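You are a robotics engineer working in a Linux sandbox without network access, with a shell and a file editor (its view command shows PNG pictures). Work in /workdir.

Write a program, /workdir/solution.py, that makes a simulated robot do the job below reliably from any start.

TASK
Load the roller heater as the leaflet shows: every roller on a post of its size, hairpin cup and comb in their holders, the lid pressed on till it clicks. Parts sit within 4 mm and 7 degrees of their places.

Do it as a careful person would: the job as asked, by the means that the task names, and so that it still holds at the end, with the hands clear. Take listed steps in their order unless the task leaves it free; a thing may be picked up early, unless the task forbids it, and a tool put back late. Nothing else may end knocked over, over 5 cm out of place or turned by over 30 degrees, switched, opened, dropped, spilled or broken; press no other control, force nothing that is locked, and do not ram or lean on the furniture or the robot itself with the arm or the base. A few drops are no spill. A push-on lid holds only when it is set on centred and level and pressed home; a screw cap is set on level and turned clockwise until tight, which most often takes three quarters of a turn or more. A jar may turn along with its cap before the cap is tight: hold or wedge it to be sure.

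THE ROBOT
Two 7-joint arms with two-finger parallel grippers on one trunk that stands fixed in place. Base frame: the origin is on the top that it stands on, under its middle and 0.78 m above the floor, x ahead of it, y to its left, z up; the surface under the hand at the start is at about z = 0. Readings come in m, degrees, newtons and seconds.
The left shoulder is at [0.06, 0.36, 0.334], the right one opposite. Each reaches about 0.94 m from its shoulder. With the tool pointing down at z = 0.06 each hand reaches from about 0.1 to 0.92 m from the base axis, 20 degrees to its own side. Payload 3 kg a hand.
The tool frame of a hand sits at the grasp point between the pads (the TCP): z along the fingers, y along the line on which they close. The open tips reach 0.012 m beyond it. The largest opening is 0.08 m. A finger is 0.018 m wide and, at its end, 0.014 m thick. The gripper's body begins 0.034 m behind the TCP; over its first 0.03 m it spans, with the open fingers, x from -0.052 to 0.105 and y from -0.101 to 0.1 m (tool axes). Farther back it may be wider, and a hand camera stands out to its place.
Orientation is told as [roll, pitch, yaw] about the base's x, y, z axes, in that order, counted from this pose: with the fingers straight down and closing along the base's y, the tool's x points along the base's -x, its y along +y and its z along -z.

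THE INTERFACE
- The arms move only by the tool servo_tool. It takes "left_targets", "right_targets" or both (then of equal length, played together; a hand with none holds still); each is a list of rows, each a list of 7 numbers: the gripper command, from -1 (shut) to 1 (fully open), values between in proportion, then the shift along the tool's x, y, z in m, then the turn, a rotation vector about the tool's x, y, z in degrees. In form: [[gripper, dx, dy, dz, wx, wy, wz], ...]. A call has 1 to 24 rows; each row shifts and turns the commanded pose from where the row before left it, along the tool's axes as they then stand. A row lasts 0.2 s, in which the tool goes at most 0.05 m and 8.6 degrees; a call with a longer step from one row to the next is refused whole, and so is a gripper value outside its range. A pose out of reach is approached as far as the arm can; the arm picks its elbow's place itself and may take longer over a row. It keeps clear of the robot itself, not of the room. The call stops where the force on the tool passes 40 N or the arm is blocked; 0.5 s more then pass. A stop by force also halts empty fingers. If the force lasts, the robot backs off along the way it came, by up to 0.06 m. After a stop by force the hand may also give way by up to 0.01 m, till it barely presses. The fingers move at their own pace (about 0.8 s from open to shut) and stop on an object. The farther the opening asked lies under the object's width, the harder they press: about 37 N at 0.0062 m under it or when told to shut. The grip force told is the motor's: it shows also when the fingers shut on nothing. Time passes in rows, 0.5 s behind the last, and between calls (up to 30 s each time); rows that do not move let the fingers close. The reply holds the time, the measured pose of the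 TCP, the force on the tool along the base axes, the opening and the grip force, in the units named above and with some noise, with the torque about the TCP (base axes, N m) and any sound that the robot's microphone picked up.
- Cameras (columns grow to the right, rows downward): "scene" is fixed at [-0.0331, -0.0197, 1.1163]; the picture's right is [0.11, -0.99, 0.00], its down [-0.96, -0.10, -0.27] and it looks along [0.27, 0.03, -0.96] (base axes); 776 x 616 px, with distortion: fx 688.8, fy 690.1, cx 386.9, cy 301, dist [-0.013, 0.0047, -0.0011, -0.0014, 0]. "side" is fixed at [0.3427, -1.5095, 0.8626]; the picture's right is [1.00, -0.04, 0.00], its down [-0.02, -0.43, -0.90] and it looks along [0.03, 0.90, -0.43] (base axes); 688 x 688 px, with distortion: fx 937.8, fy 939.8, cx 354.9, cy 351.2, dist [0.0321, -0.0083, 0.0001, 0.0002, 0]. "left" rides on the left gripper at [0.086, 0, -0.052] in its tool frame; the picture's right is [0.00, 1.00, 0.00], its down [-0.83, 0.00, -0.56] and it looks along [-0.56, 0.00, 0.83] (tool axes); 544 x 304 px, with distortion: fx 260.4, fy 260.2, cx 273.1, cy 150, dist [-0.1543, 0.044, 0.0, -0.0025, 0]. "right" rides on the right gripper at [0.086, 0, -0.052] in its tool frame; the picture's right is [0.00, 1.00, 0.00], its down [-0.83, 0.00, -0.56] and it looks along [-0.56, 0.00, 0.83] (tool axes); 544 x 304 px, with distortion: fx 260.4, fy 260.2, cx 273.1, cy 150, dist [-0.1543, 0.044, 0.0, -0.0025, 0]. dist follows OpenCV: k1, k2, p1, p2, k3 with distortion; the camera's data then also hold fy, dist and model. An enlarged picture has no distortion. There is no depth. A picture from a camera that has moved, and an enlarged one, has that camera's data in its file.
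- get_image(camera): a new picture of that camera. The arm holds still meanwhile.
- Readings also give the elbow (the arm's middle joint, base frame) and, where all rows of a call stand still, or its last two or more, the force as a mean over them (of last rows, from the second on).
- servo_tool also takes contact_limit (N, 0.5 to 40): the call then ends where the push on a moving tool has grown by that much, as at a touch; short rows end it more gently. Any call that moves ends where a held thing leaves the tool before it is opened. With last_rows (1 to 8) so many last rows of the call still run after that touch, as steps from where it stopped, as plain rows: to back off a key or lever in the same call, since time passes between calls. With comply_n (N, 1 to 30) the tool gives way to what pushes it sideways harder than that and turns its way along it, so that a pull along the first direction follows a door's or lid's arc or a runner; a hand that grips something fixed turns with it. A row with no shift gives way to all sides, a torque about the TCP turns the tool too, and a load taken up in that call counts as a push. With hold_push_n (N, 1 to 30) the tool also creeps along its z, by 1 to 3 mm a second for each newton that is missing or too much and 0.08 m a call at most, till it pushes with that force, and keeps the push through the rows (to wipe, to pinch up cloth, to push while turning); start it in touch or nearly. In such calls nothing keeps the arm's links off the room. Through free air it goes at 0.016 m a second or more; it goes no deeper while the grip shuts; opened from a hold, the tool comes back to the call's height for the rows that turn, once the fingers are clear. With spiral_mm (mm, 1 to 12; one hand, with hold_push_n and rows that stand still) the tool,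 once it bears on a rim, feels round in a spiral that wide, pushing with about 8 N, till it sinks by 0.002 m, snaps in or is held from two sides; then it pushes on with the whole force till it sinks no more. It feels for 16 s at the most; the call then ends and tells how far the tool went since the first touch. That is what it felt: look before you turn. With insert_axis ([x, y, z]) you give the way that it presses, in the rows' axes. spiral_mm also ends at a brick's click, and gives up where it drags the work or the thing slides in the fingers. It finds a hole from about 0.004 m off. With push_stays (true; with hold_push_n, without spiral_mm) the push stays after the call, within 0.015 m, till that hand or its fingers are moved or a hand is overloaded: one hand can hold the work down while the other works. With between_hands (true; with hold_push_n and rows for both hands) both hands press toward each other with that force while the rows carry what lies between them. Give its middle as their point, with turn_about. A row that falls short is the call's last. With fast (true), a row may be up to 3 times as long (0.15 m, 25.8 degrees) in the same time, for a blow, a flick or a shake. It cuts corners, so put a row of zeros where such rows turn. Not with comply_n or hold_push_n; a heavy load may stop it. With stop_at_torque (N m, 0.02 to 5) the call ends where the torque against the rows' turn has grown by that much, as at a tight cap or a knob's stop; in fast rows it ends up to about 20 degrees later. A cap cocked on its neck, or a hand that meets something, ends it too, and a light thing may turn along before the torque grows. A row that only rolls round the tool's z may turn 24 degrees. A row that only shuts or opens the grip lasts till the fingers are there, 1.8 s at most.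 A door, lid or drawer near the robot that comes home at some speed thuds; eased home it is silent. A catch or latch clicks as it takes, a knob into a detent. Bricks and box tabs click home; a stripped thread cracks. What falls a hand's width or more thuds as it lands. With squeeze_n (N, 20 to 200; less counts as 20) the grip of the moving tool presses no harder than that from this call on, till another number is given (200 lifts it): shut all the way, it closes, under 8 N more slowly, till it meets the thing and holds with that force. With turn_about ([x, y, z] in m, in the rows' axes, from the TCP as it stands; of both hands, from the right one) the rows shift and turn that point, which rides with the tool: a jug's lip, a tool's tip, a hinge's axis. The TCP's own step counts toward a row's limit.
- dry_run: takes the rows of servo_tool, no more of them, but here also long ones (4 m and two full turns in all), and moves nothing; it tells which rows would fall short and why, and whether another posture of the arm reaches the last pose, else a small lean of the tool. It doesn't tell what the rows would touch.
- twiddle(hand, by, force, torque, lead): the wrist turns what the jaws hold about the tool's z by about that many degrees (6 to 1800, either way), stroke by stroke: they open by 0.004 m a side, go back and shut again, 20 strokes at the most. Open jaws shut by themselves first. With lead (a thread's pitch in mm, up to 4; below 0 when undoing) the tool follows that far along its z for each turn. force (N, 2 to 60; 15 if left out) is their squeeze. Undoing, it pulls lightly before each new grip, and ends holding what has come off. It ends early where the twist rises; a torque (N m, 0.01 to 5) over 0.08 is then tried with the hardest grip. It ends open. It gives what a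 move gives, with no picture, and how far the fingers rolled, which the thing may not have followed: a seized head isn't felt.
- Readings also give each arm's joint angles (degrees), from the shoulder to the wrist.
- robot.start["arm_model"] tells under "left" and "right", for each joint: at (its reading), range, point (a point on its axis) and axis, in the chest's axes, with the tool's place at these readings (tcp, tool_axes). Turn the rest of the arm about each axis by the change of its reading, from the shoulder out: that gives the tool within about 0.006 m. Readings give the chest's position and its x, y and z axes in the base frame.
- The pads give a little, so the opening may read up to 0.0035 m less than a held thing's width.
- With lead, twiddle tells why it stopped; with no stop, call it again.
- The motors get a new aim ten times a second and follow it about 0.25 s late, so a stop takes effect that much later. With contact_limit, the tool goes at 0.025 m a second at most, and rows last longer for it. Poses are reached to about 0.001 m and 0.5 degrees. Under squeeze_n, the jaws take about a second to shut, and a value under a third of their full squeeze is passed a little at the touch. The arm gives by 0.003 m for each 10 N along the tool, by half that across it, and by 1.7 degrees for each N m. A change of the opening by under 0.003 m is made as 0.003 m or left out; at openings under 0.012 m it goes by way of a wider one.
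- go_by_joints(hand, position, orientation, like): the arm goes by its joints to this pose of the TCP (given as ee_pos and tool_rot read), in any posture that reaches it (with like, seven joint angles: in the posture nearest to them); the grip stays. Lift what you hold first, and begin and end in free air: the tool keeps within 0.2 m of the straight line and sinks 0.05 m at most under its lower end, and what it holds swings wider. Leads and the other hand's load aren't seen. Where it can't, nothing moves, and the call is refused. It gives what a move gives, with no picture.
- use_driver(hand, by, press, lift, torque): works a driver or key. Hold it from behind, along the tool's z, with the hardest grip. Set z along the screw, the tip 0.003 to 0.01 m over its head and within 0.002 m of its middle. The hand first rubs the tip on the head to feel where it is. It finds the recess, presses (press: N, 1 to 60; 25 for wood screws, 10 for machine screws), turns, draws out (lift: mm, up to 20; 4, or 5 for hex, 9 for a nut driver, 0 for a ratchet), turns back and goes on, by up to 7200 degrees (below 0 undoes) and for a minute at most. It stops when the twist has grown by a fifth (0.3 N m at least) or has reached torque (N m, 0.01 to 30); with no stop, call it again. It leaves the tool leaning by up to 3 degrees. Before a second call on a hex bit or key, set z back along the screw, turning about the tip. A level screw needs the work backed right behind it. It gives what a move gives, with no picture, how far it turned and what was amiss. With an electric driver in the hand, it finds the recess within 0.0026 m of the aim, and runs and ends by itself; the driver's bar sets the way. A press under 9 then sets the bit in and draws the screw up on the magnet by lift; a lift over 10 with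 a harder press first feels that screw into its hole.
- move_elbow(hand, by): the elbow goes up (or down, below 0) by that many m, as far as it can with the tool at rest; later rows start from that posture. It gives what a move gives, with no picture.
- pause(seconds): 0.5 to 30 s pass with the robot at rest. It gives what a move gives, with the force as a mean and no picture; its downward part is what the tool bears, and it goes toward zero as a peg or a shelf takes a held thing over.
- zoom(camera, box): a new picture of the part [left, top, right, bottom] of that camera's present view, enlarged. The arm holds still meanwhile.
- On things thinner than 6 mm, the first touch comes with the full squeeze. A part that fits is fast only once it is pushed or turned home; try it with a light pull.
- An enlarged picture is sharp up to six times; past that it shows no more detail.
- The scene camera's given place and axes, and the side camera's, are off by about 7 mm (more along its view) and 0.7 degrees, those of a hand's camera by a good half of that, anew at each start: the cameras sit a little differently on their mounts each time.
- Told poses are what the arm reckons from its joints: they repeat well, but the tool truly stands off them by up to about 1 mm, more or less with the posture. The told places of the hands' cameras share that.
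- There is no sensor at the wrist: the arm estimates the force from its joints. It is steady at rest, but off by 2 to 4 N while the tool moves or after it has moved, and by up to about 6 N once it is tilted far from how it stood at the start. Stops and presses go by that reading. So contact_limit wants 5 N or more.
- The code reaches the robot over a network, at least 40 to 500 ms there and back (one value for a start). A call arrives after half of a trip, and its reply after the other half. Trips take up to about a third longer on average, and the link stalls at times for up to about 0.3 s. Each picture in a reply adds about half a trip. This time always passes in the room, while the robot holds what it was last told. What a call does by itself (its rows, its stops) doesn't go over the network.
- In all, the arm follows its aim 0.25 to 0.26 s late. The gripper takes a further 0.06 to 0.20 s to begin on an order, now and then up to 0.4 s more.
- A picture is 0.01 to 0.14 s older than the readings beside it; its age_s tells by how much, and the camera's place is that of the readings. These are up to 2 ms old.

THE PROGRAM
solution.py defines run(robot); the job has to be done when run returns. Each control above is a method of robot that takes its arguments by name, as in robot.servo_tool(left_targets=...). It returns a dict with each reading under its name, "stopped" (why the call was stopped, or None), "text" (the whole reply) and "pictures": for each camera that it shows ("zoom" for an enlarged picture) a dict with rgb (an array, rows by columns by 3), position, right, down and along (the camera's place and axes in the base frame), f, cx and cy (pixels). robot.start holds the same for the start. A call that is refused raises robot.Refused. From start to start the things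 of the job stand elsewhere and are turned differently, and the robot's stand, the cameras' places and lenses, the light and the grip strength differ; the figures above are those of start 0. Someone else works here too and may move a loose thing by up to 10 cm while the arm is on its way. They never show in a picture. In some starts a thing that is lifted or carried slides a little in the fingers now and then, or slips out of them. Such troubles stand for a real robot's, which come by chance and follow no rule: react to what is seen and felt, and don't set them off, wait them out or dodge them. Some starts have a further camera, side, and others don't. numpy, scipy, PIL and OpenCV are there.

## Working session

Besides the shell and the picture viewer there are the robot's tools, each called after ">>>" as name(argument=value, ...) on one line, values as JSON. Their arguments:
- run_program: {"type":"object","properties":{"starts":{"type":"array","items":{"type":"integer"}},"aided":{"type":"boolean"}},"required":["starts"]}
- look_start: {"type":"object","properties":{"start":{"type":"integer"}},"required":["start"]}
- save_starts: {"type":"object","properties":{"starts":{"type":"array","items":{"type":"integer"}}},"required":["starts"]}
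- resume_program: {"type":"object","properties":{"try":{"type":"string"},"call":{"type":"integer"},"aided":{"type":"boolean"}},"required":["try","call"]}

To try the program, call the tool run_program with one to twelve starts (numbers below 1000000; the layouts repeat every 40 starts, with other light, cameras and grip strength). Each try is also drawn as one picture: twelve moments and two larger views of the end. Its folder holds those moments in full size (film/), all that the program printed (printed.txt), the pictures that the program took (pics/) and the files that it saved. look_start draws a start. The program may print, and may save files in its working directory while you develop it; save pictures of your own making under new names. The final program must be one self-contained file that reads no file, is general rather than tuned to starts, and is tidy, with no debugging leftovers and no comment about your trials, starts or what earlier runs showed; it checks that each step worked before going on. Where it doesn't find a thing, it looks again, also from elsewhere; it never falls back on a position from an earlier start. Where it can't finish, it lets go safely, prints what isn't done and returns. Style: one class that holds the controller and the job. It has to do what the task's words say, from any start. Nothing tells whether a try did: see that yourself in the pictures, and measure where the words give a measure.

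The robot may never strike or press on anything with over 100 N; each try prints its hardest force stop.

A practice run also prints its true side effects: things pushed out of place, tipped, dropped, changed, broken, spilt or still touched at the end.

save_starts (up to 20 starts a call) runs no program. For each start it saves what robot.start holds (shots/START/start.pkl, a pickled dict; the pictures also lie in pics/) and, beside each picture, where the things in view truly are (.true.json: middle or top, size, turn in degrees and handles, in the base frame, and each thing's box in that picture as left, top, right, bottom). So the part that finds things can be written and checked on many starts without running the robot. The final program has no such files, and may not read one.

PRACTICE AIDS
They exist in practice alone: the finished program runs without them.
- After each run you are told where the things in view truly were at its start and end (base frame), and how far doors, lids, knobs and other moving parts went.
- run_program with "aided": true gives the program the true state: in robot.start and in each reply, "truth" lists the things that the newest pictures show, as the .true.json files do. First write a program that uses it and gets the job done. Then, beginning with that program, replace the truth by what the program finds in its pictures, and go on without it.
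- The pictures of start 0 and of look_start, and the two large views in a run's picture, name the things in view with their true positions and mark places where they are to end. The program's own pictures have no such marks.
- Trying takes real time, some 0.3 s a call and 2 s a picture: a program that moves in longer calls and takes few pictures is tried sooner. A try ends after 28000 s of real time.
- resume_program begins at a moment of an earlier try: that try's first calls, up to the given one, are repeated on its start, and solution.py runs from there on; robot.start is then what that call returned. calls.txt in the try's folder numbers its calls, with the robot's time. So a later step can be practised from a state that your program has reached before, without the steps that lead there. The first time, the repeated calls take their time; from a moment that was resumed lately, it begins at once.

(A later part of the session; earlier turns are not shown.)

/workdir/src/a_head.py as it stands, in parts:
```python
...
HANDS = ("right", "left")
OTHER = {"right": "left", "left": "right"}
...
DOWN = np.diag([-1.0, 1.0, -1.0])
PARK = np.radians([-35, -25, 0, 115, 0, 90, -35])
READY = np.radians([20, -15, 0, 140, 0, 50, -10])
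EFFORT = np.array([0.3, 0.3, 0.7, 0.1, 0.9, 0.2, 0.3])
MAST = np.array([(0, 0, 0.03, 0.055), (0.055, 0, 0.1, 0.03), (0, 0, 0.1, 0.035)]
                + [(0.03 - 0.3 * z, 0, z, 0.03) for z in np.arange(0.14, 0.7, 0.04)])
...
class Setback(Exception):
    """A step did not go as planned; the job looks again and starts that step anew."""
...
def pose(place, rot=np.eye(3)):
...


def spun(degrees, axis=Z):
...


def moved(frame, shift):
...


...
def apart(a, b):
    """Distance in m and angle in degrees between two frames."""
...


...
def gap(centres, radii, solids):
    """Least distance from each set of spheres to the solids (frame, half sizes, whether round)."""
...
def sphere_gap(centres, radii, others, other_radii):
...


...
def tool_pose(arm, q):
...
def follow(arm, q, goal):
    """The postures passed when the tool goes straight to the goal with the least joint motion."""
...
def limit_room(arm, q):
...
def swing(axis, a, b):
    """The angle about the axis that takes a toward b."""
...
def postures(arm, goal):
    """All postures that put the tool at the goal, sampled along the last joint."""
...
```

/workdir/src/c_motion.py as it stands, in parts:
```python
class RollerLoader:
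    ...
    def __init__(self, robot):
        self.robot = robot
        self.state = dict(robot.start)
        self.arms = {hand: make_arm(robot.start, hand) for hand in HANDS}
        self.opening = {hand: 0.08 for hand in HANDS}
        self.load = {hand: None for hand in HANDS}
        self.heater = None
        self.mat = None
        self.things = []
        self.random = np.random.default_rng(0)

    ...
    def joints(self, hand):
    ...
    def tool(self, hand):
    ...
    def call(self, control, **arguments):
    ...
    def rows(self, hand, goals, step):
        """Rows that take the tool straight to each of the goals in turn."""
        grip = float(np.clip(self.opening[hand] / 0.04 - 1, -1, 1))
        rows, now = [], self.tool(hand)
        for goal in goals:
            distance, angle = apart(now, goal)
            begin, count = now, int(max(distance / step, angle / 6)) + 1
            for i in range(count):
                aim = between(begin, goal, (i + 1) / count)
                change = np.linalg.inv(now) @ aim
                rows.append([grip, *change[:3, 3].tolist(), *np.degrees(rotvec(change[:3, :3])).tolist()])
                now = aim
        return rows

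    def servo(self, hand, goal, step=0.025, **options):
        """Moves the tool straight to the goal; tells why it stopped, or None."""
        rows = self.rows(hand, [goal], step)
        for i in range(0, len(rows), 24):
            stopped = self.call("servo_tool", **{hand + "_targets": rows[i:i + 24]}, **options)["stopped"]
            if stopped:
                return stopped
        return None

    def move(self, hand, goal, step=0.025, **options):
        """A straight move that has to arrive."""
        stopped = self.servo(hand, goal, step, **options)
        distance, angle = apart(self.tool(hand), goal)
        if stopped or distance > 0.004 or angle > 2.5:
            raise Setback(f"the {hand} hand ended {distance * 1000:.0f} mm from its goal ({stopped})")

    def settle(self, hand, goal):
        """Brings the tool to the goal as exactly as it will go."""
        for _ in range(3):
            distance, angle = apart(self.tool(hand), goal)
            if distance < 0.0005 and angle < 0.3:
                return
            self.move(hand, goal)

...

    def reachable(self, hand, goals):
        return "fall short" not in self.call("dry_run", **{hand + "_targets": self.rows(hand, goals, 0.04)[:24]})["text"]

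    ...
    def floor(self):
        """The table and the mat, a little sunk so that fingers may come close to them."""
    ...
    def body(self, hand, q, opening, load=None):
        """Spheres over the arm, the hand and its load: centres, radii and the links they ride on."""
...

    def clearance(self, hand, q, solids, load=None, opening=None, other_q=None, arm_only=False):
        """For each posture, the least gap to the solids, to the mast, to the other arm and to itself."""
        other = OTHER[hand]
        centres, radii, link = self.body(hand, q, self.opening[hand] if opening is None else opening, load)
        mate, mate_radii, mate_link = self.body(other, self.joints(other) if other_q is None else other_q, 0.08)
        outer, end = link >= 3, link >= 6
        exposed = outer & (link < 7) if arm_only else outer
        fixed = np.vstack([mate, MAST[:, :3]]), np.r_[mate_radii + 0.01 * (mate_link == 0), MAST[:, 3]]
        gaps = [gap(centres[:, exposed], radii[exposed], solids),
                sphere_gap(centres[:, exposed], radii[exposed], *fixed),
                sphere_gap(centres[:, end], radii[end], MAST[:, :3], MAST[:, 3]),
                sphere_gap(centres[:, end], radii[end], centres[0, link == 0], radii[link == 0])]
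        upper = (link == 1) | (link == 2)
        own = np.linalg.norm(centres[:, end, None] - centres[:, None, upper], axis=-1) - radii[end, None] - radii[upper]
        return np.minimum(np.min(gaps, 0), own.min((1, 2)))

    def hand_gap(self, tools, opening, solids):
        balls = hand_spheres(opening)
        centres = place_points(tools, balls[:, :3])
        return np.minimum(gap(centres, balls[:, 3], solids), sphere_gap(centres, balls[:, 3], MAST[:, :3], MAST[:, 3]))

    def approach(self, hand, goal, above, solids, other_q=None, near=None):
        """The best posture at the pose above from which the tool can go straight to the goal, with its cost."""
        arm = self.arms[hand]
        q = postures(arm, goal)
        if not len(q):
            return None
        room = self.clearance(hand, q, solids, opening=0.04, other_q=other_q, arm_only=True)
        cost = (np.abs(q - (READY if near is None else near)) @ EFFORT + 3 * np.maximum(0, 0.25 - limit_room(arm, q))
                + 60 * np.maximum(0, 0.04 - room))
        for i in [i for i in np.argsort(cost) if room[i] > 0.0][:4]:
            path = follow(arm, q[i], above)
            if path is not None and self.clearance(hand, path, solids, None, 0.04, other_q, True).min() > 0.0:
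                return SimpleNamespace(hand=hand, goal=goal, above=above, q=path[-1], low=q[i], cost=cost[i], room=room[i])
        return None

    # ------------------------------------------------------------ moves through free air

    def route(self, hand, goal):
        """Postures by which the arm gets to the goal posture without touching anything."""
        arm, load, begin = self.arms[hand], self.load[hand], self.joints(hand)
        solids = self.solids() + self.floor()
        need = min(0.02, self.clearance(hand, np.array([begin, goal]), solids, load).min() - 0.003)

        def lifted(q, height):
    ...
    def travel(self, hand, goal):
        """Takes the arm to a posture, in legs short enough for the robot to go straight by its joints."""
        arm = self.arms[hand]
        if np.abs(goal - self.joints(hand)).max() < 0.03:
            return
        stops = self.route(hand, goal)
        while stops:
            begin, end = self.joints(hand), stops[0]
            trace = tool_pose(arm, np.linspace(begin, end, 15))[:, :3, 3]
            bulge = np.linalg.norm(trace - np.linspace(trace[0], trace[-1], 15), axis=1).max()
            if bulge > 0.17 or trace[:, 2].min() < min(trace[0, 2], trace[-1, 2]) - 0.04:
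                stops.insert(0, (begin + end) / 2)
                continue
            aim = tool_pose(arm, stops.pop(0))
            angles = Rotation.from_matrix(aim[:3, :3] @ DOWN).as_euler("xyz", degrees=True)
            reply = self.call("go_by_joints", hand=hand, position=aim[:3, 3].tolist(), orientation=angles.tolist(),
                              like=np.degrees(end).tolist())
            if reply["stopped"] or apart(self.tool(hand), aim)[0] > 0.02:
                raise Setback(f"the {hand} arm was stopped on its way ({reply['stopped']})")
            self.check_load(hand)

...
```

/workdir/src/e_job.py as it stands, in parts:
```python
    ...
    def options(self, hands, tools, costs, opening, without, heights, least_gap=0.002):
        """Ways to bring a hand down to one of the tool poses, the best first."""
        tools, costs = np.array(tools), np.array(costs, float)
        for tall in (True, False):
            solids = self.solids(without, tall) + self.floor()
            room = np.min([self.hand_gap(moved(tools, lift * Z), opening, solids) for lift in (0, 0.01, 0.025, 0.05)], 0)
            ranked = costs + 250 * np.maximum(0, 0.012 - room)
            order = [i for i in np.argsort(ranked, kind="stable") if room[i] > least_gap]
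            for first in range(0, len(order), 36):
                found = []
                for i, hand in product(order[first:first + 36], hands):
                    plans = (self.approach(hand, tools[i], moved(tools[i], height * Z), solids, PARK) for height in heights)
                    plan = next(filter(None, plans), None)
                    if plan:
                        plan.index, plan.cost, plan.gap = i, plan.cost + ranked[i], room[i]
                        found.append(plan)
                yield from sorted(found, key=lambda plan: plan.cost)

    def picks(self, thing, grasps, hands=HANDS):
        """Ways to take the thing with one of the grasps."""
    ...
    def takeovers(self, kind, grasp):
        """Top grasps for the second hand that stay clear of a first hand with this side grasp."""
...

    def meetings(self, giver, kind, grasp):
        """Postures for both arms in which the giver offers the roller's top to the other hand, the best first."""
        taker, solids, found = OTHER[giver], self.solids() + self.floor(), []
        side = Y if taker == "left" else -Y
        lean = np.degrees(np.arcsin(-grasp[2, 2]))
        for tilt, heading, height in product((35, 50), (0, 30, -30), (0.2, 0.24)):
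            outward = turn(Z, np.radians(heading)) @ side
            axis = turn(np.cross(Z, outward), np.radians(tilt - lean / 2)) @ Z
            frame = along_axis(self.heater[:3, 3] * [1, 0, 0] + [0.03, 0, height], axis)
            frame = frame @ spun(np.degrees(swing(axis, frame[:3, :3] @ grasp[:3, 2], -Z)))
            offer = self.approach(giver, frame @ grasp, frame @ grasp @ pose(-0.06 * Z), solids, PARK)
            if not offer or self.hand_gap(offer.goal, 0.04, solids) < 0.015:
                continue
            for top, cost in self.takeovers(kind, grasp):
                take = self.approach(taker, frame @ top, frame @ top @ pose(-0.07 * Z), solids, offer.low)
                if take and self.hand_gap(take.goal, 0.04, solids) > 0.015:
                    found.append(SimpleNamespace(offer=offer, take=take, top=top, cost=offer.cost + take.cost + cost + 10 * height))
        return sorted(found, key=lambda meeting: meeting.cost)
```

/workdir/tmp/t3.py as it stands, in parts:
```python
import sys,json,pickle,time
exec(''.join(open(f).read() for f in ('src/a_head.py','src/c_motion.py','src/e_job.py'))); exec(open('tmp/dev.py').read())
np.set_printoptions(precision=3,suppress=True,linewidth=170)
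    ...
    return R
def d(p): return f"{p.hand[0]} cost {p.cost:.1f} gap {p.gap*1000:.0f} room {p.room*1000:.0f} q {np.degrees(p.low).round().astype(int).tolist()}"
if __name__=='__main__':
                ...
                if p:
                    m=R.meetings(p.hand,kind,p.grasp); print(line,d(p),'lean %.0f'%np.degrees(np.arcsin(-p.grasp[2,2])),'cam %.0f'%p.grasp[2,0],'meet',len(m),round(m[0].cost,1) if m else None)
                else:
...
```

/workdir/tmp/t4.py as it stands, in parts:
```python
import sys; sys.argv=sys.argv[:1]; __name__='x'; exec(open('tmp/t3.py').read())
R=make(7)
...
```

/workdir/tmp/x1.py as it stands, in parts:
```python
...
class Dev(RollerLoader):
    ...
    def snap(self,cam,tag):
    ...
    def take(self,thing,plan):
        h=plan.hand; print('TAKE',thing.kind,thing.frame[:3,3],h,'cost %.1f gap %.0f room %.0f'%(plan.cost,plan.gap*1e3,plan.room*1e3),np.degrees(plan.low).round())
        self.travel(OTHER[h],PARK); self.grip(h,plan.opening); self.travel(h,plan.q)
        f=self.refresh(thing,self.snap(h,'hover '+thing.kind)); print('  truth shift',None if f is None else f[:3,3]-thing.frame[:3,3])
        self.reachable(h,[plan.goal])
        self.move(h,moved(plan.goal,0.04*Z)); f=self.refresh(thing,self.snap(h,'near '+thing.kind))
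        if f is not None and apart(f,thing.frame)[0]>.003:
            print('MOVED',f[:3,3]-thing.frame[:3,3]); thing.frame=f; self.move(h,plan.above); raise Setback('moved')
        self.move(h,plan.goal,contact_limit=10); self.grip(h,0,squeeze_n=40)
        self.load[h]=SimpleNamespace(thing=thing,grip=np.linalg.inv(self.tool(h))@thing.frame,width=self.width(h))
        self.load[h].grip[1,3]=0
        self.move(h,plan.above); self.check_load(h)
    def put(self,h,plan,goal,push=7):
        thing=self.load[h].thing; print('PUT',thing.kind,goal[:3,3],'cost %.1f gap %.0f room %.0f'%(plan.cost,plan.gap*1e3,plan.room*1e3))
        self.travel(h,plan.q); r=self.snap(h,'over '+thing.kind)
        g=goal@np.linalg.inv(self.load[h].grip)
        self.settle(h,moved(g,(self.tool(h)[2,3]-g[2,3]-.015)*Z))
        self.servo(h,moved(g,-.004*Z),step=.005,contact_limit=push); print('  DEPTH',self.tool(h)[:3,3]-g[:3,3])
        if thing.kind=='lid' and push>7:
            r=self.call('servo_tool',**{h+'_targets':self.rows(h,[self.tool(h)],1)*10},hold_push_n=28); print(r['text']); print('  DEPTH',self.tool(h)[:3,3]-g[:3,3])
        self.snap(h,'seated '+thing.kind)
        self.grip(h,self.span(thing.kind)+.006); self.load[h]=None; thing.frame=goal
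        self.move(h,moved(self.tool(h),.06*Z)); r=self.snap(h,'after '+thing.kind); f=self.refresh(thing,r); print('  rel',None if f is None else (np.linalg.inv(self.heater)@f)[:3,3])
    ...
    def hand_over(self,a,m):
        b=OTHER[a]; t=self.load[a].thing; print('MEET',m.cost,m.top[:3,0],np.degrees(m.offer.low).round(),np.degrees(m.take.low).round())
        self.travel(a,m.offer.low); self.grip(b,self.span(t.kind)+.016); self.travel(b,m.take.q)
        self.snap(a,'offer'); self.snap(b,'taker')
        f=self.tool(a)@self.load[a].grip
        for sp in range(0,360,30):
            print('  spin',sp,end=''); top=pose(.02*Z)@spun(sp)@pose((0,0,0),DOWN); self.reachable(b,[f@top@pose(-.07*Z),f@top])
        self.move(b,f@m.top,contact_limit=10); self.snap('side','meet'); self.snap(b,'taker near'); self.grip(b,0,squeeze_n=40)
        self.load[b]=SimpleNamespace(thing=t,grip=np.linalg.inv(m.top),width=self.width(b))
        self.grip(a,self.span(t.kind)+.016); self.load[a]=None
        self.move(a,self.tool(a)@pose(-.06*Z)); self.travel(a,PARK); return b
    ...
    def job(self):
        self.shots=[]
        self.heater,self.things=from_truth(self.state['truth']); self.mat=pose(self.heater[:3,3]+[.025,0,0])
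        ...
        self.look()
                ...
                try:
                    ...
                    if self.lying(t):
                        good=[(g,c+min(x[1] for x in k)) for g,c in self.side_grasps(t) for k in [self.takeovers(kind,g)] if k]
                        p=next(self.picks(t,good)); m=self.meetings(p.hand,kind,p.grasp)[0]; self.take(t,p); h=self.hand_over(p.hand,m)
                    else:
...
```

```bash
cd /workdir; python3 - <<'EOF'
s=open('src/a_head.py').read()
s=s.replace("PARK = np.radians([-35, -25, 0, 115, 0, 90, -35])\n","PARKS = np.radians([[heading, -25, 0, 115, 0, 90, -35] for heading in (-35, -80, -125, 0)])\nPARK = PARKS[0]\n")
open('src/a_head.py','w').write(s)

s=open('src/c_motion.py').read()
s=s.replace("""        self.load = {hand: None for hand in HANDS}
""","""        self.aim = {hand: self.tool(hand) for hand in HANDS}
        self.load = {hand: None for hand in HANDS}
""")
s=s.replace("rows, now = [], self.tool(hand)","rows, now = [], self.aim[hand]")
a=s.index("    def servo(self"); b=s.index("    def reachable(")
s=s[:a]+'''    def servo(self, hand, goal, step=0.025, **options):
        """Moves the tool straight to the goal; tells why it stopped, or None."""
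        rows, stopped = self.rows(hand, [goal], step), None
        while rows and not stopped:
            stopped = self.call("servo_tool", **{hand + "_targets": rows[:24]}, **options)["stopped"]
            rows = rows[24:]
        arrived = not stopped and apart(self.tool(hand), goal)[0] < 0.004
        self.aim[hand] = goal if arrived else self.tool(hand)
        return stopped

    def move(self, hand, goal, step=0.025, **options):
        """A straight move that has to arrive."""
        stopped = self.servo(hand, goal, step, **options)
        distance, angle = apart(self.tool(hand), goal)
        if stopped or distance > 0.004 or angle > 2.5:
            raise Setback(f"the {hand} hand ended {distance * 1000:.0f} mm from its goal ({stopped})")

    def grip(self, hand, opening, **options):
        if abs(opening - self.opening[hand]) > 1e-4:
            self.opening[hand] = opening
            self.servo(hand, self.aim[hand], **options)

'''+s[b:]
a=s.index("    def clearance(self"); b=s.index("    def hand_gap(")
s=s[:a]+'''    def clearance(self, hand, q, solids, load=None, opening=None, mates=None, bare=False):
        """For each posture of the other arm and each of this one, the least gap to the room and to the robot.

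        With bare, the hand's own gap to the room is left to the caller."""
        other = OTHER[hand]
        centres, radii, link = self.body(hand, q, self.opening[hand] if opening is None else opening, load)
        outer, end, upper = link >= 3, link >= 6, (link == 1) | (link == 2)
        exposed = outer & (link < 7) if bare else outer
        own = np.linalg.norm(centres[:, end, None] - centres[:, None, upper], axis=-1) - radii[end, None] - radii[upper]
        least = np.min([gap(centres[:, exposed], radii[exposed], solids), own.min((1, 2)) - 0.01,
                        sphere_gap(centres[:, outer], radii[outer], MAST[:, :3], MAST[:, 3] + 0.01),
                        sphere_gap(centres[:, end], radii[end], centres[0, link == 0], radii[link == 0] + 0.01)], 0)
        gaps = []
        for mate in [self.joints(other)] if mates is None else mates:
            others, sizes, links = self.body(other, mate, 0.04)
            sizes = sizes + np.select([links == 0, links < 7], [0.015, 0.025], -0.005)
            gaps.append(np.minimum(least, sphere_gap(centres[:, outer], radii[outer], others, sizes)))
        return np.array(gaps)

'''+s[b:]
a=s.index("    def approach(self"); b=s.index("    # ------------------------------------------------------------ moves through free air")
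s=s[:a]+'''    def approach(self, hand, goal, above, solids, mates=PARKS):
        """The best posture from which the tool goes straight from above to the goal, with one for the other arm."""
        arm = self.arms[hand]
        q = postures(arm, goal)
        if not len(q):
            return None
        effort = np.abs(q - READY) @ EFFORT + 4 * np.maximum(0, 0.25 - limit_room(arm, q))
        keep = np.argsort(effort)[:40]
        q, effort = q[keep], effort[keep]
        room = self.clearance(hand, q, solids, None, 0.04, mates, True).max(0)
        cost, best = effort + 50 * np.maximum(0, 0.03 - room), None
        for i in [i for i in np.argsort(cost) if room[i] > 0][:9:2]:
            if best and best.cost < cost[i] + 0.3:
                break
            path = follow(arm, q[i], above)
            if path is None:
                continue
            rooms = self.clearance(hand, path, solids, None, 0.04, mates, True).min(1)
            costs = effort[i] + 50 * np.maximum(0, 0.03 - rooms) + 0.3 * (np.arange(len(mates)) > 0) + 99 * (rooms <= 0)
            k = costs.argmin()
            if rooms[k] > 0 and (not best or costs[k] < best.cost):
                best = SimpleNamespace(hand=hand, goal=goal, above=above, q=path[-1], low=q[i], mate=mates[k],
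                                       cost=costs[k], room=rooms[k])
        return best

'''+s[b:]
s=s.replace("""            aim = tool_pose(arm, stops.pop(0))
""","""            aim = tool_pose(arm, stops.pop(0))
""").replace("""            if reply["stopped"] or apart(self.tool(hand), aim)[0] > 0.02:
""","""            self.aim[hand] = aim
            if reply["stopped"] or apart(self.tool(hand), aim)[0] > 0.01:
                self.aim[hand] = self.tool(hand)
""")
open('src/c_motion.py','w').write(s)

s=open('src/e_job.py').read()
s=s.replace("moved(tools[i], height * Z), solids, PARK)","moved(tools[i], height * Z), solids)")
s=s.replace("""            for first in range(0, len(order), 36):
                found = []
                for i, hand in product(order[first:first + 36], hands):""","""            for first in range(0, len(order), 24):
                found = []
                for i, hand in product(order[first:first + 24], hands):""")
a=s.index("    def meetings(")
s=s[:a]+'''    def meetings(self, giver, kind, grasp):
        """Postures for both arms in which the giver offers the roller's top to the other hand, the best first."""
        taker, solids, offers, found = OTHER[giver], self.solids() + self.floor(), [], []
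        toward = 1 if taker == "right" else -1
        half_angle = 45 - np.degrees(np.arcsin(-grasp[2, 2])) / 2
        for backward, tilt, height in product((0, 20, 40), (-15, 0, 15), (0.19, 0.235)):
            frame = pose([self.mat[0, 3] + 0.02, 0, height]) @ spun(-backward, Y) @ spun(toward * (half_angle + tilt), X)
            frame = frame @ spun(np.degrees(swing(Z, grasp[:3, 2], -toward * Y)))
            if self.hand_gap(frame @ grasp, 0.04, solids) > 0.02:
                offer = self.approach(giver, frame @ grasp, frame @ grasp @ pose(-0.06 * Z), solids, [PARK])
                if offer:
                    offers.append((offer.cost + abs(tilt) / 30 + 10 * height, offer, frame))
        tops = sorted(self.takeovers(kind, grasp), key=lambda top: top[1])[:8]
        for (cost, offer, frame), (top, squeeze) in product(sorted(offers, key=lambda entry: entry[0])[:6], tops):
            take = self.approach(taker, frame @ top, frame @ top @ pose(-0.07 * Z), solids, [offer.low])
            if take and self.hand_gap(take.goal, 0.04, solids) > 0.02:
                found.append(SimpleNamespace(offer=offer, take=take, top=top, cost=cost + take.cost + squeeze))
        return sorted(found, key=lambda meeting: meeting.cost)

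'''
open('src/e_job.py','w').write(s)
s=open('tmp/t3.py').read()
s=s.replace("q {np.degrees(p.low).round().astype(int).tolist()}","q {np.degrees(p.low).round().astype(int).tolist()} park {np.degrees(p.mate[0]):.0f}")
s=s.replace("round(m[0].cost,1) if m else None","(round(m[0].cost,1),np.degrees(m[0].offer.low).round(),np.degrees(m[0].take.low).round(),m[0].take.goal[:3,2]) if m else None")
open('tmp/t3.py','w').write(s)
EOF
timeout 500 python3 tmp/t3.py 7 0 26 22 21 32 > tmp/o0.txt 2>&1 & timeout 500 python3 tmp/t3.py 1 14 24 27 30 36  > tmp/o1.txt 2>&1; wait; cat tmp/o0.txt tmp/o1.txt
```

```text
7 large [ 0.26  -0.249] standing l cost 1.2 gap 25 room 32 q [64, 39, 8, 106, -9, 36, 2] park -125 lean 0
7 medium [ 0.172 -0.159] top->-1 76/132  l cost 3.9 gap 9 room 29 q [75, 33, 1, 127, -1, 20, 67] park -35 lean -0 cam 1 meet 12 (np.float64(9.8), array([ 39.,  -6.,   9., 148., 114.,  20.,  22.]), array([ 59., -11.,  -9., 150., 109.,  15.,  -3.]), array([ 0.242,  0.707, -0.664]))
7 small [ 0.195 -0.298] standing l cost 4.2 gap 38 room 2 q [30, 70, 62, 92, -69, 63, -8] park 0 lean 0
   t 5.4
0 large [ 0.265 -0.239] standing l cost 1.0 gap 32 room 34 q [69, 37, 2, 108, -2, 35, -3] park -125 lean 0
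0 medium [ 0.222 -0.328] standing l cost 4.6 gap 18 room 28 q [27, 87, 77, 79, -73, 75, -77] park 0 lean 12
0 medium [ 0.173 -0.178] top->-1 76/132  l cost 2.0 gap 10 room 42 q [61, 35, 14, 123, 2, 25, -107] park -35 lean -9 cam -1 meet 48 (np.float64(6.3), array([-50.,  47.,  82., 158.,   1.,  -8., -72.]), array([ 34.,  -4.,   7., 149.,  95.,  36., -13.]), array([ 0.   ,  0.76 , -0.649]))
0 small [ 0.174 -0.24 ] top->1 78/132  l cost 3.9 gap 11 room 4 q [67, 41, 12, 111, 2, 31, 77] park -125 lean 9 cam -1 meet 30 (np.float64(7.4), array([-50.,  36.,  84., 157.,  -1.,  -2., -62.]), array([124., -35., -88., 157.,   2.,   2., -62.]), array([ 0.   ,  0.649, -0.76 ]))
   t 10.1
26 large [ 0.26  -0.349] standing l cost 3.6 gap 21 room 28 q [40, 67, 47, 74, -37, 57, 102] park 0 lean 12
26 medium [ 0.166 -0.229] top->1 76/132  l cost 4.4 gap 12 room 1 q [53, 44, 26, 111, -1, 34, 72] park -35 lean 18 cam -1 meet 18 (np.float64(7.7), array([ 19.,  10.,  11., 155., -46., -28., -18.]), array([  5.,   5.,  24., 156., -56., -25.,  -8.]), array([ 0.277,  0.588, -0.76 ]))
26 small [ 0.197 -0.4  ] standing NONE 
26 small [ 0.196 -0.347] standing l cost 4.3 gap 37 room 5 q [44, 61, 42, 85, -35, 45, -57] park -125 lean 12
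   t 13.2
22 large [ 0.111 -0.222] top->-1 76/132  NO GOOD; any: None
22 medium [ 0.282 -0.299] standing l cost 1.9 gap 12 room 34 q [42, 54, 36, 89, -39, 50, -13] park -125 lean 0
22 small [ 0.122 -0.094] top->-1 78/132  l cost 3.8 gap 11 room 5 q [81, 26, -3, 141, -34, 14, -67] park -35 lean 9 cam -1 meet 30 (np.float64(7.8), array([  58.,  -13.,   -7.,  155.,   80.,   23., -112.]), array([107., -35., -67., 163.,  -1.,   5., -52.]), array([ 0.   ,  0.649, -0.76 ]))
   t 19.0
21 large [ 0.267 -0.334] standing l cost 2.7 gap 21 room 25 q [52, 51, 24, 91, -21, 32, -23] park -125 lean 12
21 medium [ 0.283 -0.298] standing l cost 2.0 gap 15 room 26 q [49, 51, 27, 90, -29, 47, -33] park -125 lean 0
21 small [ 0.192 -0.392] standing l cost 5.8 gap 28 room 2 q [42, 79, 60, 64, -40, 61, -77] park 0 lean 24
21 small [ 0.146 -0.193] standing l cost 1.4 gap 38 room 23 q [79, 30, 2, 124, -2, 26, -8] park -80 lean 0
   t 10.1
32 large [ 0.26  -0.249] standing l cost 1.3 gap 15 room 32 q [64, 39, 8, 106, -9, 36, 17] park -125 lean 0
32 medium [0.172 0.072] top->1 76/132  r cost 1.9 gap 13 room 24 q [79, 25, -1, 145, 3, 10, 82] park -35 lean -0 cam -1 meet 47 (np.float64(7.4), array([-49.,  41.,  82., 157.,  -0.,  -5., -67.]), array([-55.,  40.,  88., 158.,  -3.,  -1., -33.]), array([ 0.   , -0.707, -0.707]))
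32 small [ 0.171 -0.085] top->1 78/132  l cost 2.4 gap 11 room 27 q [54, 28, 20, 142, -1, 15, 72] park -35 lean 9 cam -1 meet 30 (np.float64(7.4), array([-50.,  36.,  84., 157.,  -2.,  -2., -62.]), array([124., -35., -88., 157.,   1.,   2., -62.]), array([ 0.   ,  0.649, -0.76 ]))
32 small [0.179 0.005] top->1 78/132  l cost 4.7 gap 7 room 15 q [74, 20, 0, 158, 0, 2, -107] park -35 lean -0 cam 1 meet 12 (np.float64(9.2), array([-52.,  62.,  78., 159.,  -0., -12.,  97.]), array([ 13.,  -5.,  33., 148.,  62.,  26.,  52.]), array([ 0.   ,  0.5  , -0.866]))
   t 9.3
1 large [ 0.191 -0.385] standing l cost 6.0 gap 36 room 3 q [45, 68, 45, 76, -25, 44, 112] park -125 lean 24
1 large [ 0.167 -0.256] top->1 76/132  l cost 4.6 gap 16 room 0 q [55, 46, 25, 106, 0, 35, 77] park -125 lean 18 cam -1 meet 18 (np.float64(7.7), array([ 20.,  10.,  11., 155., -46., -28., -18.]), array([  6.,   5.,  23., 156., -56., -25.,  -8.]), array([ 0.277,  0.588, -0.76 ]))
1 small [ 0.26  -0.277] standing l cost 1.8 gap 17 room 26 q [52, 45, 23, 98, -25, 42, -18] park -125 lean 0
   t 7.8
14 large [ 0.219 -0.284] standing l cost 2.5 gap 16 room 11 q [67, 42, 9, 100, -10, 39, 52] park -125 lean 0
14 medium [ 0.203 -0.377] standing l cost 5.3 gap 16 room 6 q [46, 63, 39, 79, -16, 43, 107] park -125 lean 24
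14 medium [ 0.28  -0.375] standing l cost 3.2 gap 13 room 22 q [47, 62, 35, 76, -34, 42, -18] park -125 lean 12
14 small [ 0.223 -0.212] standing l cost 1.1 gap 15 room 32 q [76, 33, -2, 117, 2, 31, -18] park -80 lean 0
   t 10.5
24 large [ 0.26  -0.349] standing l cost 3.9 gap 17 room 2 q [41, 68, 50, 74, -53, 62, -8] park -125 lean 0
24 medium [ 0.165 -0.116] top->-1 76/132  l cost 2.4 gap 12 room 31 q [75, 28, -1, 136, -31, 16, -72] park -35 lean 9 cam -1 meet 30 (np.float64(7.6), array([-48.,  36.,  83., 156.,  -1.,  -2., -62.]), array([124., -35., -88., 157.,   1.,   2., -62.]), array([ 0.   ,  0.649, -0.76 ]))
24 small [ 0.196 -0.367] standing l cost 5.6 gap 37 room 3 q [52, 75, 46, 54, -25, 74, -112] park 0 lean 24
24 small [ 0.178 -0.277] top->1 78/132  l cost 5.2 gap 10 room 5 q [52, 53, 27, 94, 4, 48, 62] park -125 lean 27 cam -1 meet 0 None
   t 10.0
27 large [ 0.26  -0.349] standing l cost 3.6 gap 25 room 28 q [40, 67, 47, 74, -37, 57, 102] park 0 lean 12
27 small [ 0.175 -0.284] top->1 78/132  r cost 7.8 gap 10 room 4 q [-16, 39, 40, 156, 146, -21, -117] park -35 lean 27 cam -1 meet 0 None
27 small [ 0.17  -0.116] top->-1 78/132  l cost 2.6 gap 11 room 33 q [71, 29, 2, 135, -36, 16, -72] park -35 lean 9 cam -1 meet 30 (np.float64(7.4), array([-50.,  36.,  84., 157.,  -2.,  -2., -62.]), array([124., -35., -88., 157.,   1.,   2., -62.]), array([ 0.   ,  0.649, -0.76 ]))
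   t 6.3
30 large [ 0.26  -0.349] standing l cost 3.9 gap 47 room 2 q [41, 68, 50, 74, -53, 62, -8] park -125 lean 0
30 large [ 0.164 -0.186] top->-1 76/132  l cost 4.6 gap 5 room 29 q [75, 38, 2, 111, 5, 45, -112] park -125 lean -9 cam -1 meet 48 (np.float64(6.7), array([-50.,  47.,  81., 158.,   1.,  -7., -72.]), array([-55.,  45.,  87., 159.,   2.,  -4., -23.]), array([ 0.   ,  0.76 , -0.649]))
30 medium [ 0.167 -0.259] top->1 76/132  NO GOOD; any: l cost 4.9 gap 11 room 7 q [39, 65, 41, 87, 0, 63, 57] park -35
   t 12.7
36 large [ 0.235 -0.335] standing l cost 4.0 gap 14 room 1 q [38, 67, 53, 80, -57, 62, -18] park -125 lean 0
36 small [ 0.271 -0.419] standing r cost 3.3 gap 14 room 32 q [20, 14, -51, 163, -127, -13, -8] park -35 lean 0
   t 3.8
```

```bash
cd /workdir; python3 - <<'EOF'
s=open('tmp/x1.py').read()
s=s.replace("self.travel(OTHER[h],PARK); self.grip(h,plan.opening)","self.travel(h,self.joints(h) if True else PARK); self.travel(OTHER[h],plan.mate); self.grip(h,plan.opening)")
s=s.replace("self.settle(h,moved(g","self.move(h,moved(g")
s=s.replace("self.rows(h,[self.tool(h)],1)*10},hold_push_n=28);","self.rows(h,[self.aim[h]],1)*10},hold_push_n=28); self.aim[h]=self.tool(h);")
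s=s.replace("""        self.travel(h,plan.q); r=self.snap(h,'over""","""        self.travel(h,plan.q); r=self.snap(h,'over""")
s=s.replace("""        for sp in range(0,360,30):
            print('  spin',sp,end=''); top=pose(.02*Z)@spun(sp)@pose((0,0,0),DOWN); self.reachable(b,[f@top@pose(-.07*Z),f@top])
""","")
s=s.replace("good=[(g,c+min(x[1] for x in k))","good=[(g,c+2*min(x[1] for x in k))")
s=s.replace("p=next(self.picks(t,good)); m=self.meetings(p.hand,kind,p.grasp)[0];","p,m=next((p,M[0]) for p in self.picks(t,good) for M in [self.meetings(p.hand,kind,p.grasp)] if M);")
s=s.replace("self.travel(a,m.offer.low); self.grip(b","self.travel(b,PARK); self.travel(a,m.offer.low); self.grip(b")
open('tmp/x1.py','w').write(s)
EOF
cat src/a_head.py src/c_motion.py src/e_job.py tmp/dev.py tmp/x1.py > solution.py
```

```text
(no output)
```

>>> run_program(starts=[7,32], aided=true)

```text
start 7: the program crashed; ended at 303 s after 183 calls; force stops 0; side effects: none; picture: runs/010_start7/film.png
truly, at the start (base frame, m): roller heater middle [0.345, 0.09, 0.052], turned -90.0 degrees; large hair roller middle [0.26, -0.249, 0.04], turned -90.0 degrees; large hair roller middle [0.332, -0.105, 0.04], turned -90.0 degrees; large hair roller middle [0.404, -0.177, 0.04], turned -90.0 degrees; large hair roller middle [0.476, -0.105, 0.04], turned -90.0 degrees; medium hair roller middle [0.26, -0.105, 0.04], turned -90.0 degrees; medium hair roller middle [0.172, -0.159, 0.016], turned 80.0 degrees; medium hair roller middle [0.476, -0.177, 0.04], turned -90.0 degrees; small hair roller middle [0.26, -0.177, 0.04], turned -90.0 degrees; small hair roller middle [0.195, -0.298, 0.031], turned 8.0 degrees; small hair roller middle [0.404, -0.105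, 0.04], turned -90.0 degrees; hairpin cup middle [0.404, -0.249, 0.032], turned -90.0 degrees; setting comb middle [0.26, 0.37, 0.029], turned -90.0 degrees; clear heater lid middle [0.405, 0.392, 0.062], turned -90.0 degrees; leaflet middle [0.66, 0.09, 0.133], turned -90.0 degrees; iron heat dial middle [0.495, -0.435, 0.085], turned to 0.0 degrees (shut 0.0, open 270.0)
truly, at the end (base frame, m): roller heater middle [0.345, 0.09, 0.052], turned -90.0 degrees; large hair roller middle [0.416, 0.183, 0.081], turned -45.0 degrees; large hair roller middle [0.416, 0.12, 0.081], turned -90.0 degrees; large hair roller middle [0.417, 0.059, 0.081], turned -75.0 degrees; large hair roller middle [0.417, -0.003, 0.081], turned -90.0 degrees; medium hair roller middle [0.363, 0.183, 0.081], turned -45.0 degrees; medium hair roller middle [0.363, 0.07, 0.081], turned 51.0 degrees; medium hair roller middle [0.364, 0.127, 0.081], turned -15.0 degrees; small hair roller middle [0.312, 0.183, 0.081], turned -45.0 degrees; small hair roller middle [0.195, -0.298, 0.031], turned 8.0 degrees; small hair roller middle [0.404, -0.105, 0.04], turned -90.0 degrees; hairpin cup middle [0.404, -0.249, 0.032], turned -90.0 degrees; setting comb middle [0.26, 0.37, 0.029], turned -90.0 degrees; clear heater lid middle [0.405, 0.392, 0.062], turned -90.0 degrees; iron heat dial middle [0.495, -0.435, 0.085], turned to 0.0 degrees (shut 0.0, open 270.0); silicone iron rest middle [0.48, -0.435, 0.003], turned 0.0 degrees
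truly, parts that move: iron heat dial turns from 0 (shut) to 270 (open) degrees: 0 at the start, 0 to 0 on the way, 0 at the end; case lid turns from 0 (shut) to 102 (open) degrees: 102 at the start, 102 to 102 on the way, 102 at the end
 g=24.0 stop=stopped in row 14 (left hand): the force on the tool changed by as much as was asked; the commanded pose now lies on the row's line, as far along as the tool got []
  DEPTH [ 0.0003 -0.0002 -0.0001]
  get_image {'camera': 'left'} real=0.8
  SNAP 47 seated small
  servo l {} t=290.2 real=1.7 p=[0.3119, 0.183, 0.1007] rot=[0.2, -0.1, -30.0] F=[-1.5, 2.0, 2.1] w=0.031 g=0.1 stop=None []
  servo l {} t=291.6 real=0.9 p=[0.3114, 0.1835, 0.1614] rot=[0.2, -0.2, -30.0] F=[-1.2, 1.4, 0.5] w=0.031 g=0.1 stop=None []
  get_image {'camera': 'left'} real=0.9
  SNAP 48 after small
  rel [-0.033  0.093  0.072]
TAKE small [ 0.195 -0.298  0.031] left cost 4.2 gap 38 room 2 [ 30.  70.  62.  92. -69.  63.  -8.]
  go_by r {} t=296.1 real=2.6 p=[0.4729, -0.3604, 0.5306] rot=[0.2, -0.1, 35.0] F=[0.2, -0.9, -2.9] w=0.0378 g=0.1 stop=None []
  servo l {} t=297.3 real=0.7 p=[0.3115, 0.1834, 0.161] rot=[0.2, -0.1, -30.0] F=[-1.2, 1.3, 0.4] w=0.0409 g=0.1 stop=None []
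  go_by l {} t=300.9 real=2.3 p=[0.1953, -0.2982, 0.1263] rot=[0.0, 0.1, -119.9] F=[-0.5, 1.5, 1.4] w=0.0409 g=0.0 stop=None []
  get_image {'camera': 'left'} real=0.6
  SNAP 49 hover small
  truth shift [0. 0. 0.]
  dry left hand would fall short: row 1, 2 (row 1: the arm would meet the robot's body; short by 0.025 m and 0.0 degrees; no clear posture reaches the last pose from here; it does with the tool turned by [-13.0, 8.0, 0.0] degrees about the base axes)
  servo l {} t=302.6 real=0.7 p=[0.1942, -0.2978, 0.1137] rot=[0.0, 0.1, -119.9] F=[-1.2, 1.1, 1.7] w=0.0409 g=0.1 stop=None []
SETBACK the left hand ended 23 mm from its goal (None)
Traceback (most recent call last):
  File "solution.py", line 711, in run
    try: d.job()
         ~~~~~^^
  File "solution.py", line 703, in job
    p=next(self.picks(t,self.top_grasps(kind))); self.take(t,p); h=p.hand
                                                 ~~~~~~~~~^^^^^
  File "solution.py", line 654, in take
    self.move(h,moved(plan.goal,0.04*Z)); f=self.refresh(thing,self.snap(h,'near '+thing.kind))
    ~~~~~~~~~^^^^^^^^^^^^^^^^^^^^^^^^^^^
  File "solution.py", line 339, in move
    raise Setback(f"the {hand} hand ended {distance * 1000:.0f} mm from its goal ({stopped})")
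<run_path>.Setback: the left hand ended 23 mm from its goal (None)

start 32: the program crashed; ended at 345 s after 234 calls; force stops 0; side effects: hr small2 is still touched; picture: runs/010_start32/film.png
truly, at the start (base frame, m): roller heater middle [0.345, 0.09, 0.052], turned -90.0 degrees; large hair roller middle [0.26, -0.249, 0.04], turned -90.0 degrees; large hair roller middle [0.332, -0.105, 0.04], turned -90.0 degrees; large hair roller middle [0.404, -0.177, 0.04], turned -90.0 degrees; large hair roller middle [0.476, -0.105, 0.04], turned -90.0 degrees; medium hair roller middle [0.172, 0.072, 0.016], turned -97.0 degrees; medium hair roller middle [0.332, -0.249, 0.04], turned -90.0 degrees; medium hair roller middle [0.306, -0.349, 0.04], turned -156.0 degrees; small hair roller middle [0.171, -0.085, 0.012], turned -91.0 degrees; small hair roller middle [0.332, -0.177, 0.04], turned -90.0 degrees; small hair roller middle [0.179, 0.005, 0.012], turned -91.0 degrees; hairpin cup middle [0.404, -0.249, 0.032], turned -90.0 degrees; setting comb middle [0.26, 0.37, 0.029], turned -90.0 degrees; clear heater lid middle [0.405, 0.392, 0.062], turned -90.0 degrees; leaflet middle [0.66, 0.09, 0.133], turned -90.0 degrees; green felt board middle [0.375, 0.09, 0.011], turned -90.0 degrees
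truly, at the end (base frame, m): roller heater middle [0.345, 0.09, 0.052], turned -90.0 degrees; large hair roller middle [0.417, 0.183, 0.081], turned -59.0 degrees; large hair roller middle [0.417, 0.121, 0.081], turned -90.0 degrees; large hair roller middle [0.417, 0.059, 0.081], turned -90.0 degrees; large hair roller middle [0.417, -0.003, 0.081], turned -90.0 degrees; medium hair roller middle [0.363, 0.069, 0.125], turned 88.0 degrees; medium hair roller middle [0.363, 0.183, 0.081], turned -45.0 degrees; medium hair roller middle [0.363, 0.126, 0.081], turned -111.0 degrees; small hair roller middle [0.312, 0.183, 0.081], turned -45.0 degrees; small hair roller middle [0.39, 0.0, 0.19], turned -110.0 degrees; hairpin cup middle [0.404, -0.249, 0.032], turned -90.0 degrees; setting comb middle [0.26, 0.37, 0.029], turned -90.0 degrees; clear heater lid middle [0.405, 0.392, 0.062], turned -90.0 degrees; green felt board middle [0.375, 0.09, 0.011], turned -90.0 degrees; leaflet middle [0.66, 0.09, 0.133], turned -90.0 degrees
truly, parts that move: case lid turns from 0 (shut) to 102 (open) degrees: 102 at the start, 102 to 102 on the way, 102 at the end; iron heat dial turns from 0 (shut) to 270 (open) degrees: 0 at the start, 0 to 0 on the way, 0 at the end; left hasp turns from 0 (shut) to 100 (open) degrees: 100 at the start, 100 to 100 on the way, 100 at the end
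0 real=3.0 p=[0.3097, -0.0362, 0.1425] rot=[-8.1, 39.2, 36.7] F=[1.5, 1.2, -1.0] w=0.0239 g=31.6 stop=None []
  go_by l {} t=331.9 real=3.6 p=[0.39, 0.0118, 0.2789] rot=[0.1, 59.9, 90.2] F=[1.3, 0.4, -1.4] w=0.0239 g=31.1 stop=None []
  go_by l {} t=333.3 real=3.2 p=[0.3904, 0.0113, 0.1784] rot=[0.0, 59.8, 90.1] F=[1.1, 0.6, 1.6] w=0.0239 g=31.1 stop=None []
  servo r {} t=334.3 real=3.3 p=[0.398, -0.5969, 0.5309] rot=[0.0, 0.0, 0.2] F=[1.1, -1.2, 0.6] w=0.0407 g=0.0 stop=None ['heard: thud']
  go_by r {} t=337.3 real=8.9 p=[0.3896, -0.0452, 0.2675] rot=[16.2, 25.6, -56.3] F=[1.2, -1.5, -0.4] w=0.0407 g=0.0 stop=None []
  get_image {'camera': 'left'} real=0.9
  SNAP 57 offer
  get_image {'camera': 'right'} real=0.7
  SNAP 58 taker
  servo r {'contact_limit': 10} t=341.0 real=7.8 p=[0.3902, -0.0101, 0.2078] rot=[16.2, 25.6, -56.1] F=[1.2, -0.6, 0.3] w=0.0407 g=0.1 stop=None []
  get_image {'camera': 'side'} real=1.0
  SNAP 59 meet
  get_image {'camera': 'right'} real=0.8
  SNAP 60 taker near
  servo r {'squeeze_n': 40} t=342.5 real=3.5 p=[0.3903, -0.0101, 0.2078] rot=[16.2, 25.6, -56.2] F=[2.0, -0.4, 0.5] w=0.0247 g=31.1 stop=None []
  servo l {} t=343.5 real=1.8 p=[0.3904, 0.0113, 0.1786] rot=[-0.1, 60.0, 90.0] F=[-0.5, 1.8, 0.7] w=0.041 g=0.0 stop=None []
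  servo l {} t=344.7 real=1.6 p=[0.3896, 0.063, 0.2085] rot=[-0.1, 59.9, 90.1] F=[0.3, 1.0, 0.5] w=0.041 g=0.1 stop=None []
SETBACK no clear way for the left arm
Traceback (most recent call last):
  File "solution.py", line 711, in run
    try: d.job()
         ~~~~~^^
  File "solution.py", line 701, in job
    p,m=next((p,M[0]) for p in self.picks(t,good) for M in [self.meetings(p.hand,kind,p.grasp)] if M); self.take(t,p); h=self.hand_over(p.hand,m)
                                                                                                                         ~~~~~~~~~~~~~~^^^^^^^^^^
  File "solution.py", line 683, in hand_over
    self.move(a,self.tool(a)@pose(-.06*Z)); self.travel(a,PARK); return b
                                            ~~~~~~~~~~~^^^^^^^^
  File "solution.py", line 480, in travel
    stops = self.route(hand, goal)
  File "solution.py", line 473, in route
    raise Setback(f"no clear way for the {hand} arm")
<run_path>.Setback: no clear way for the left arm
```

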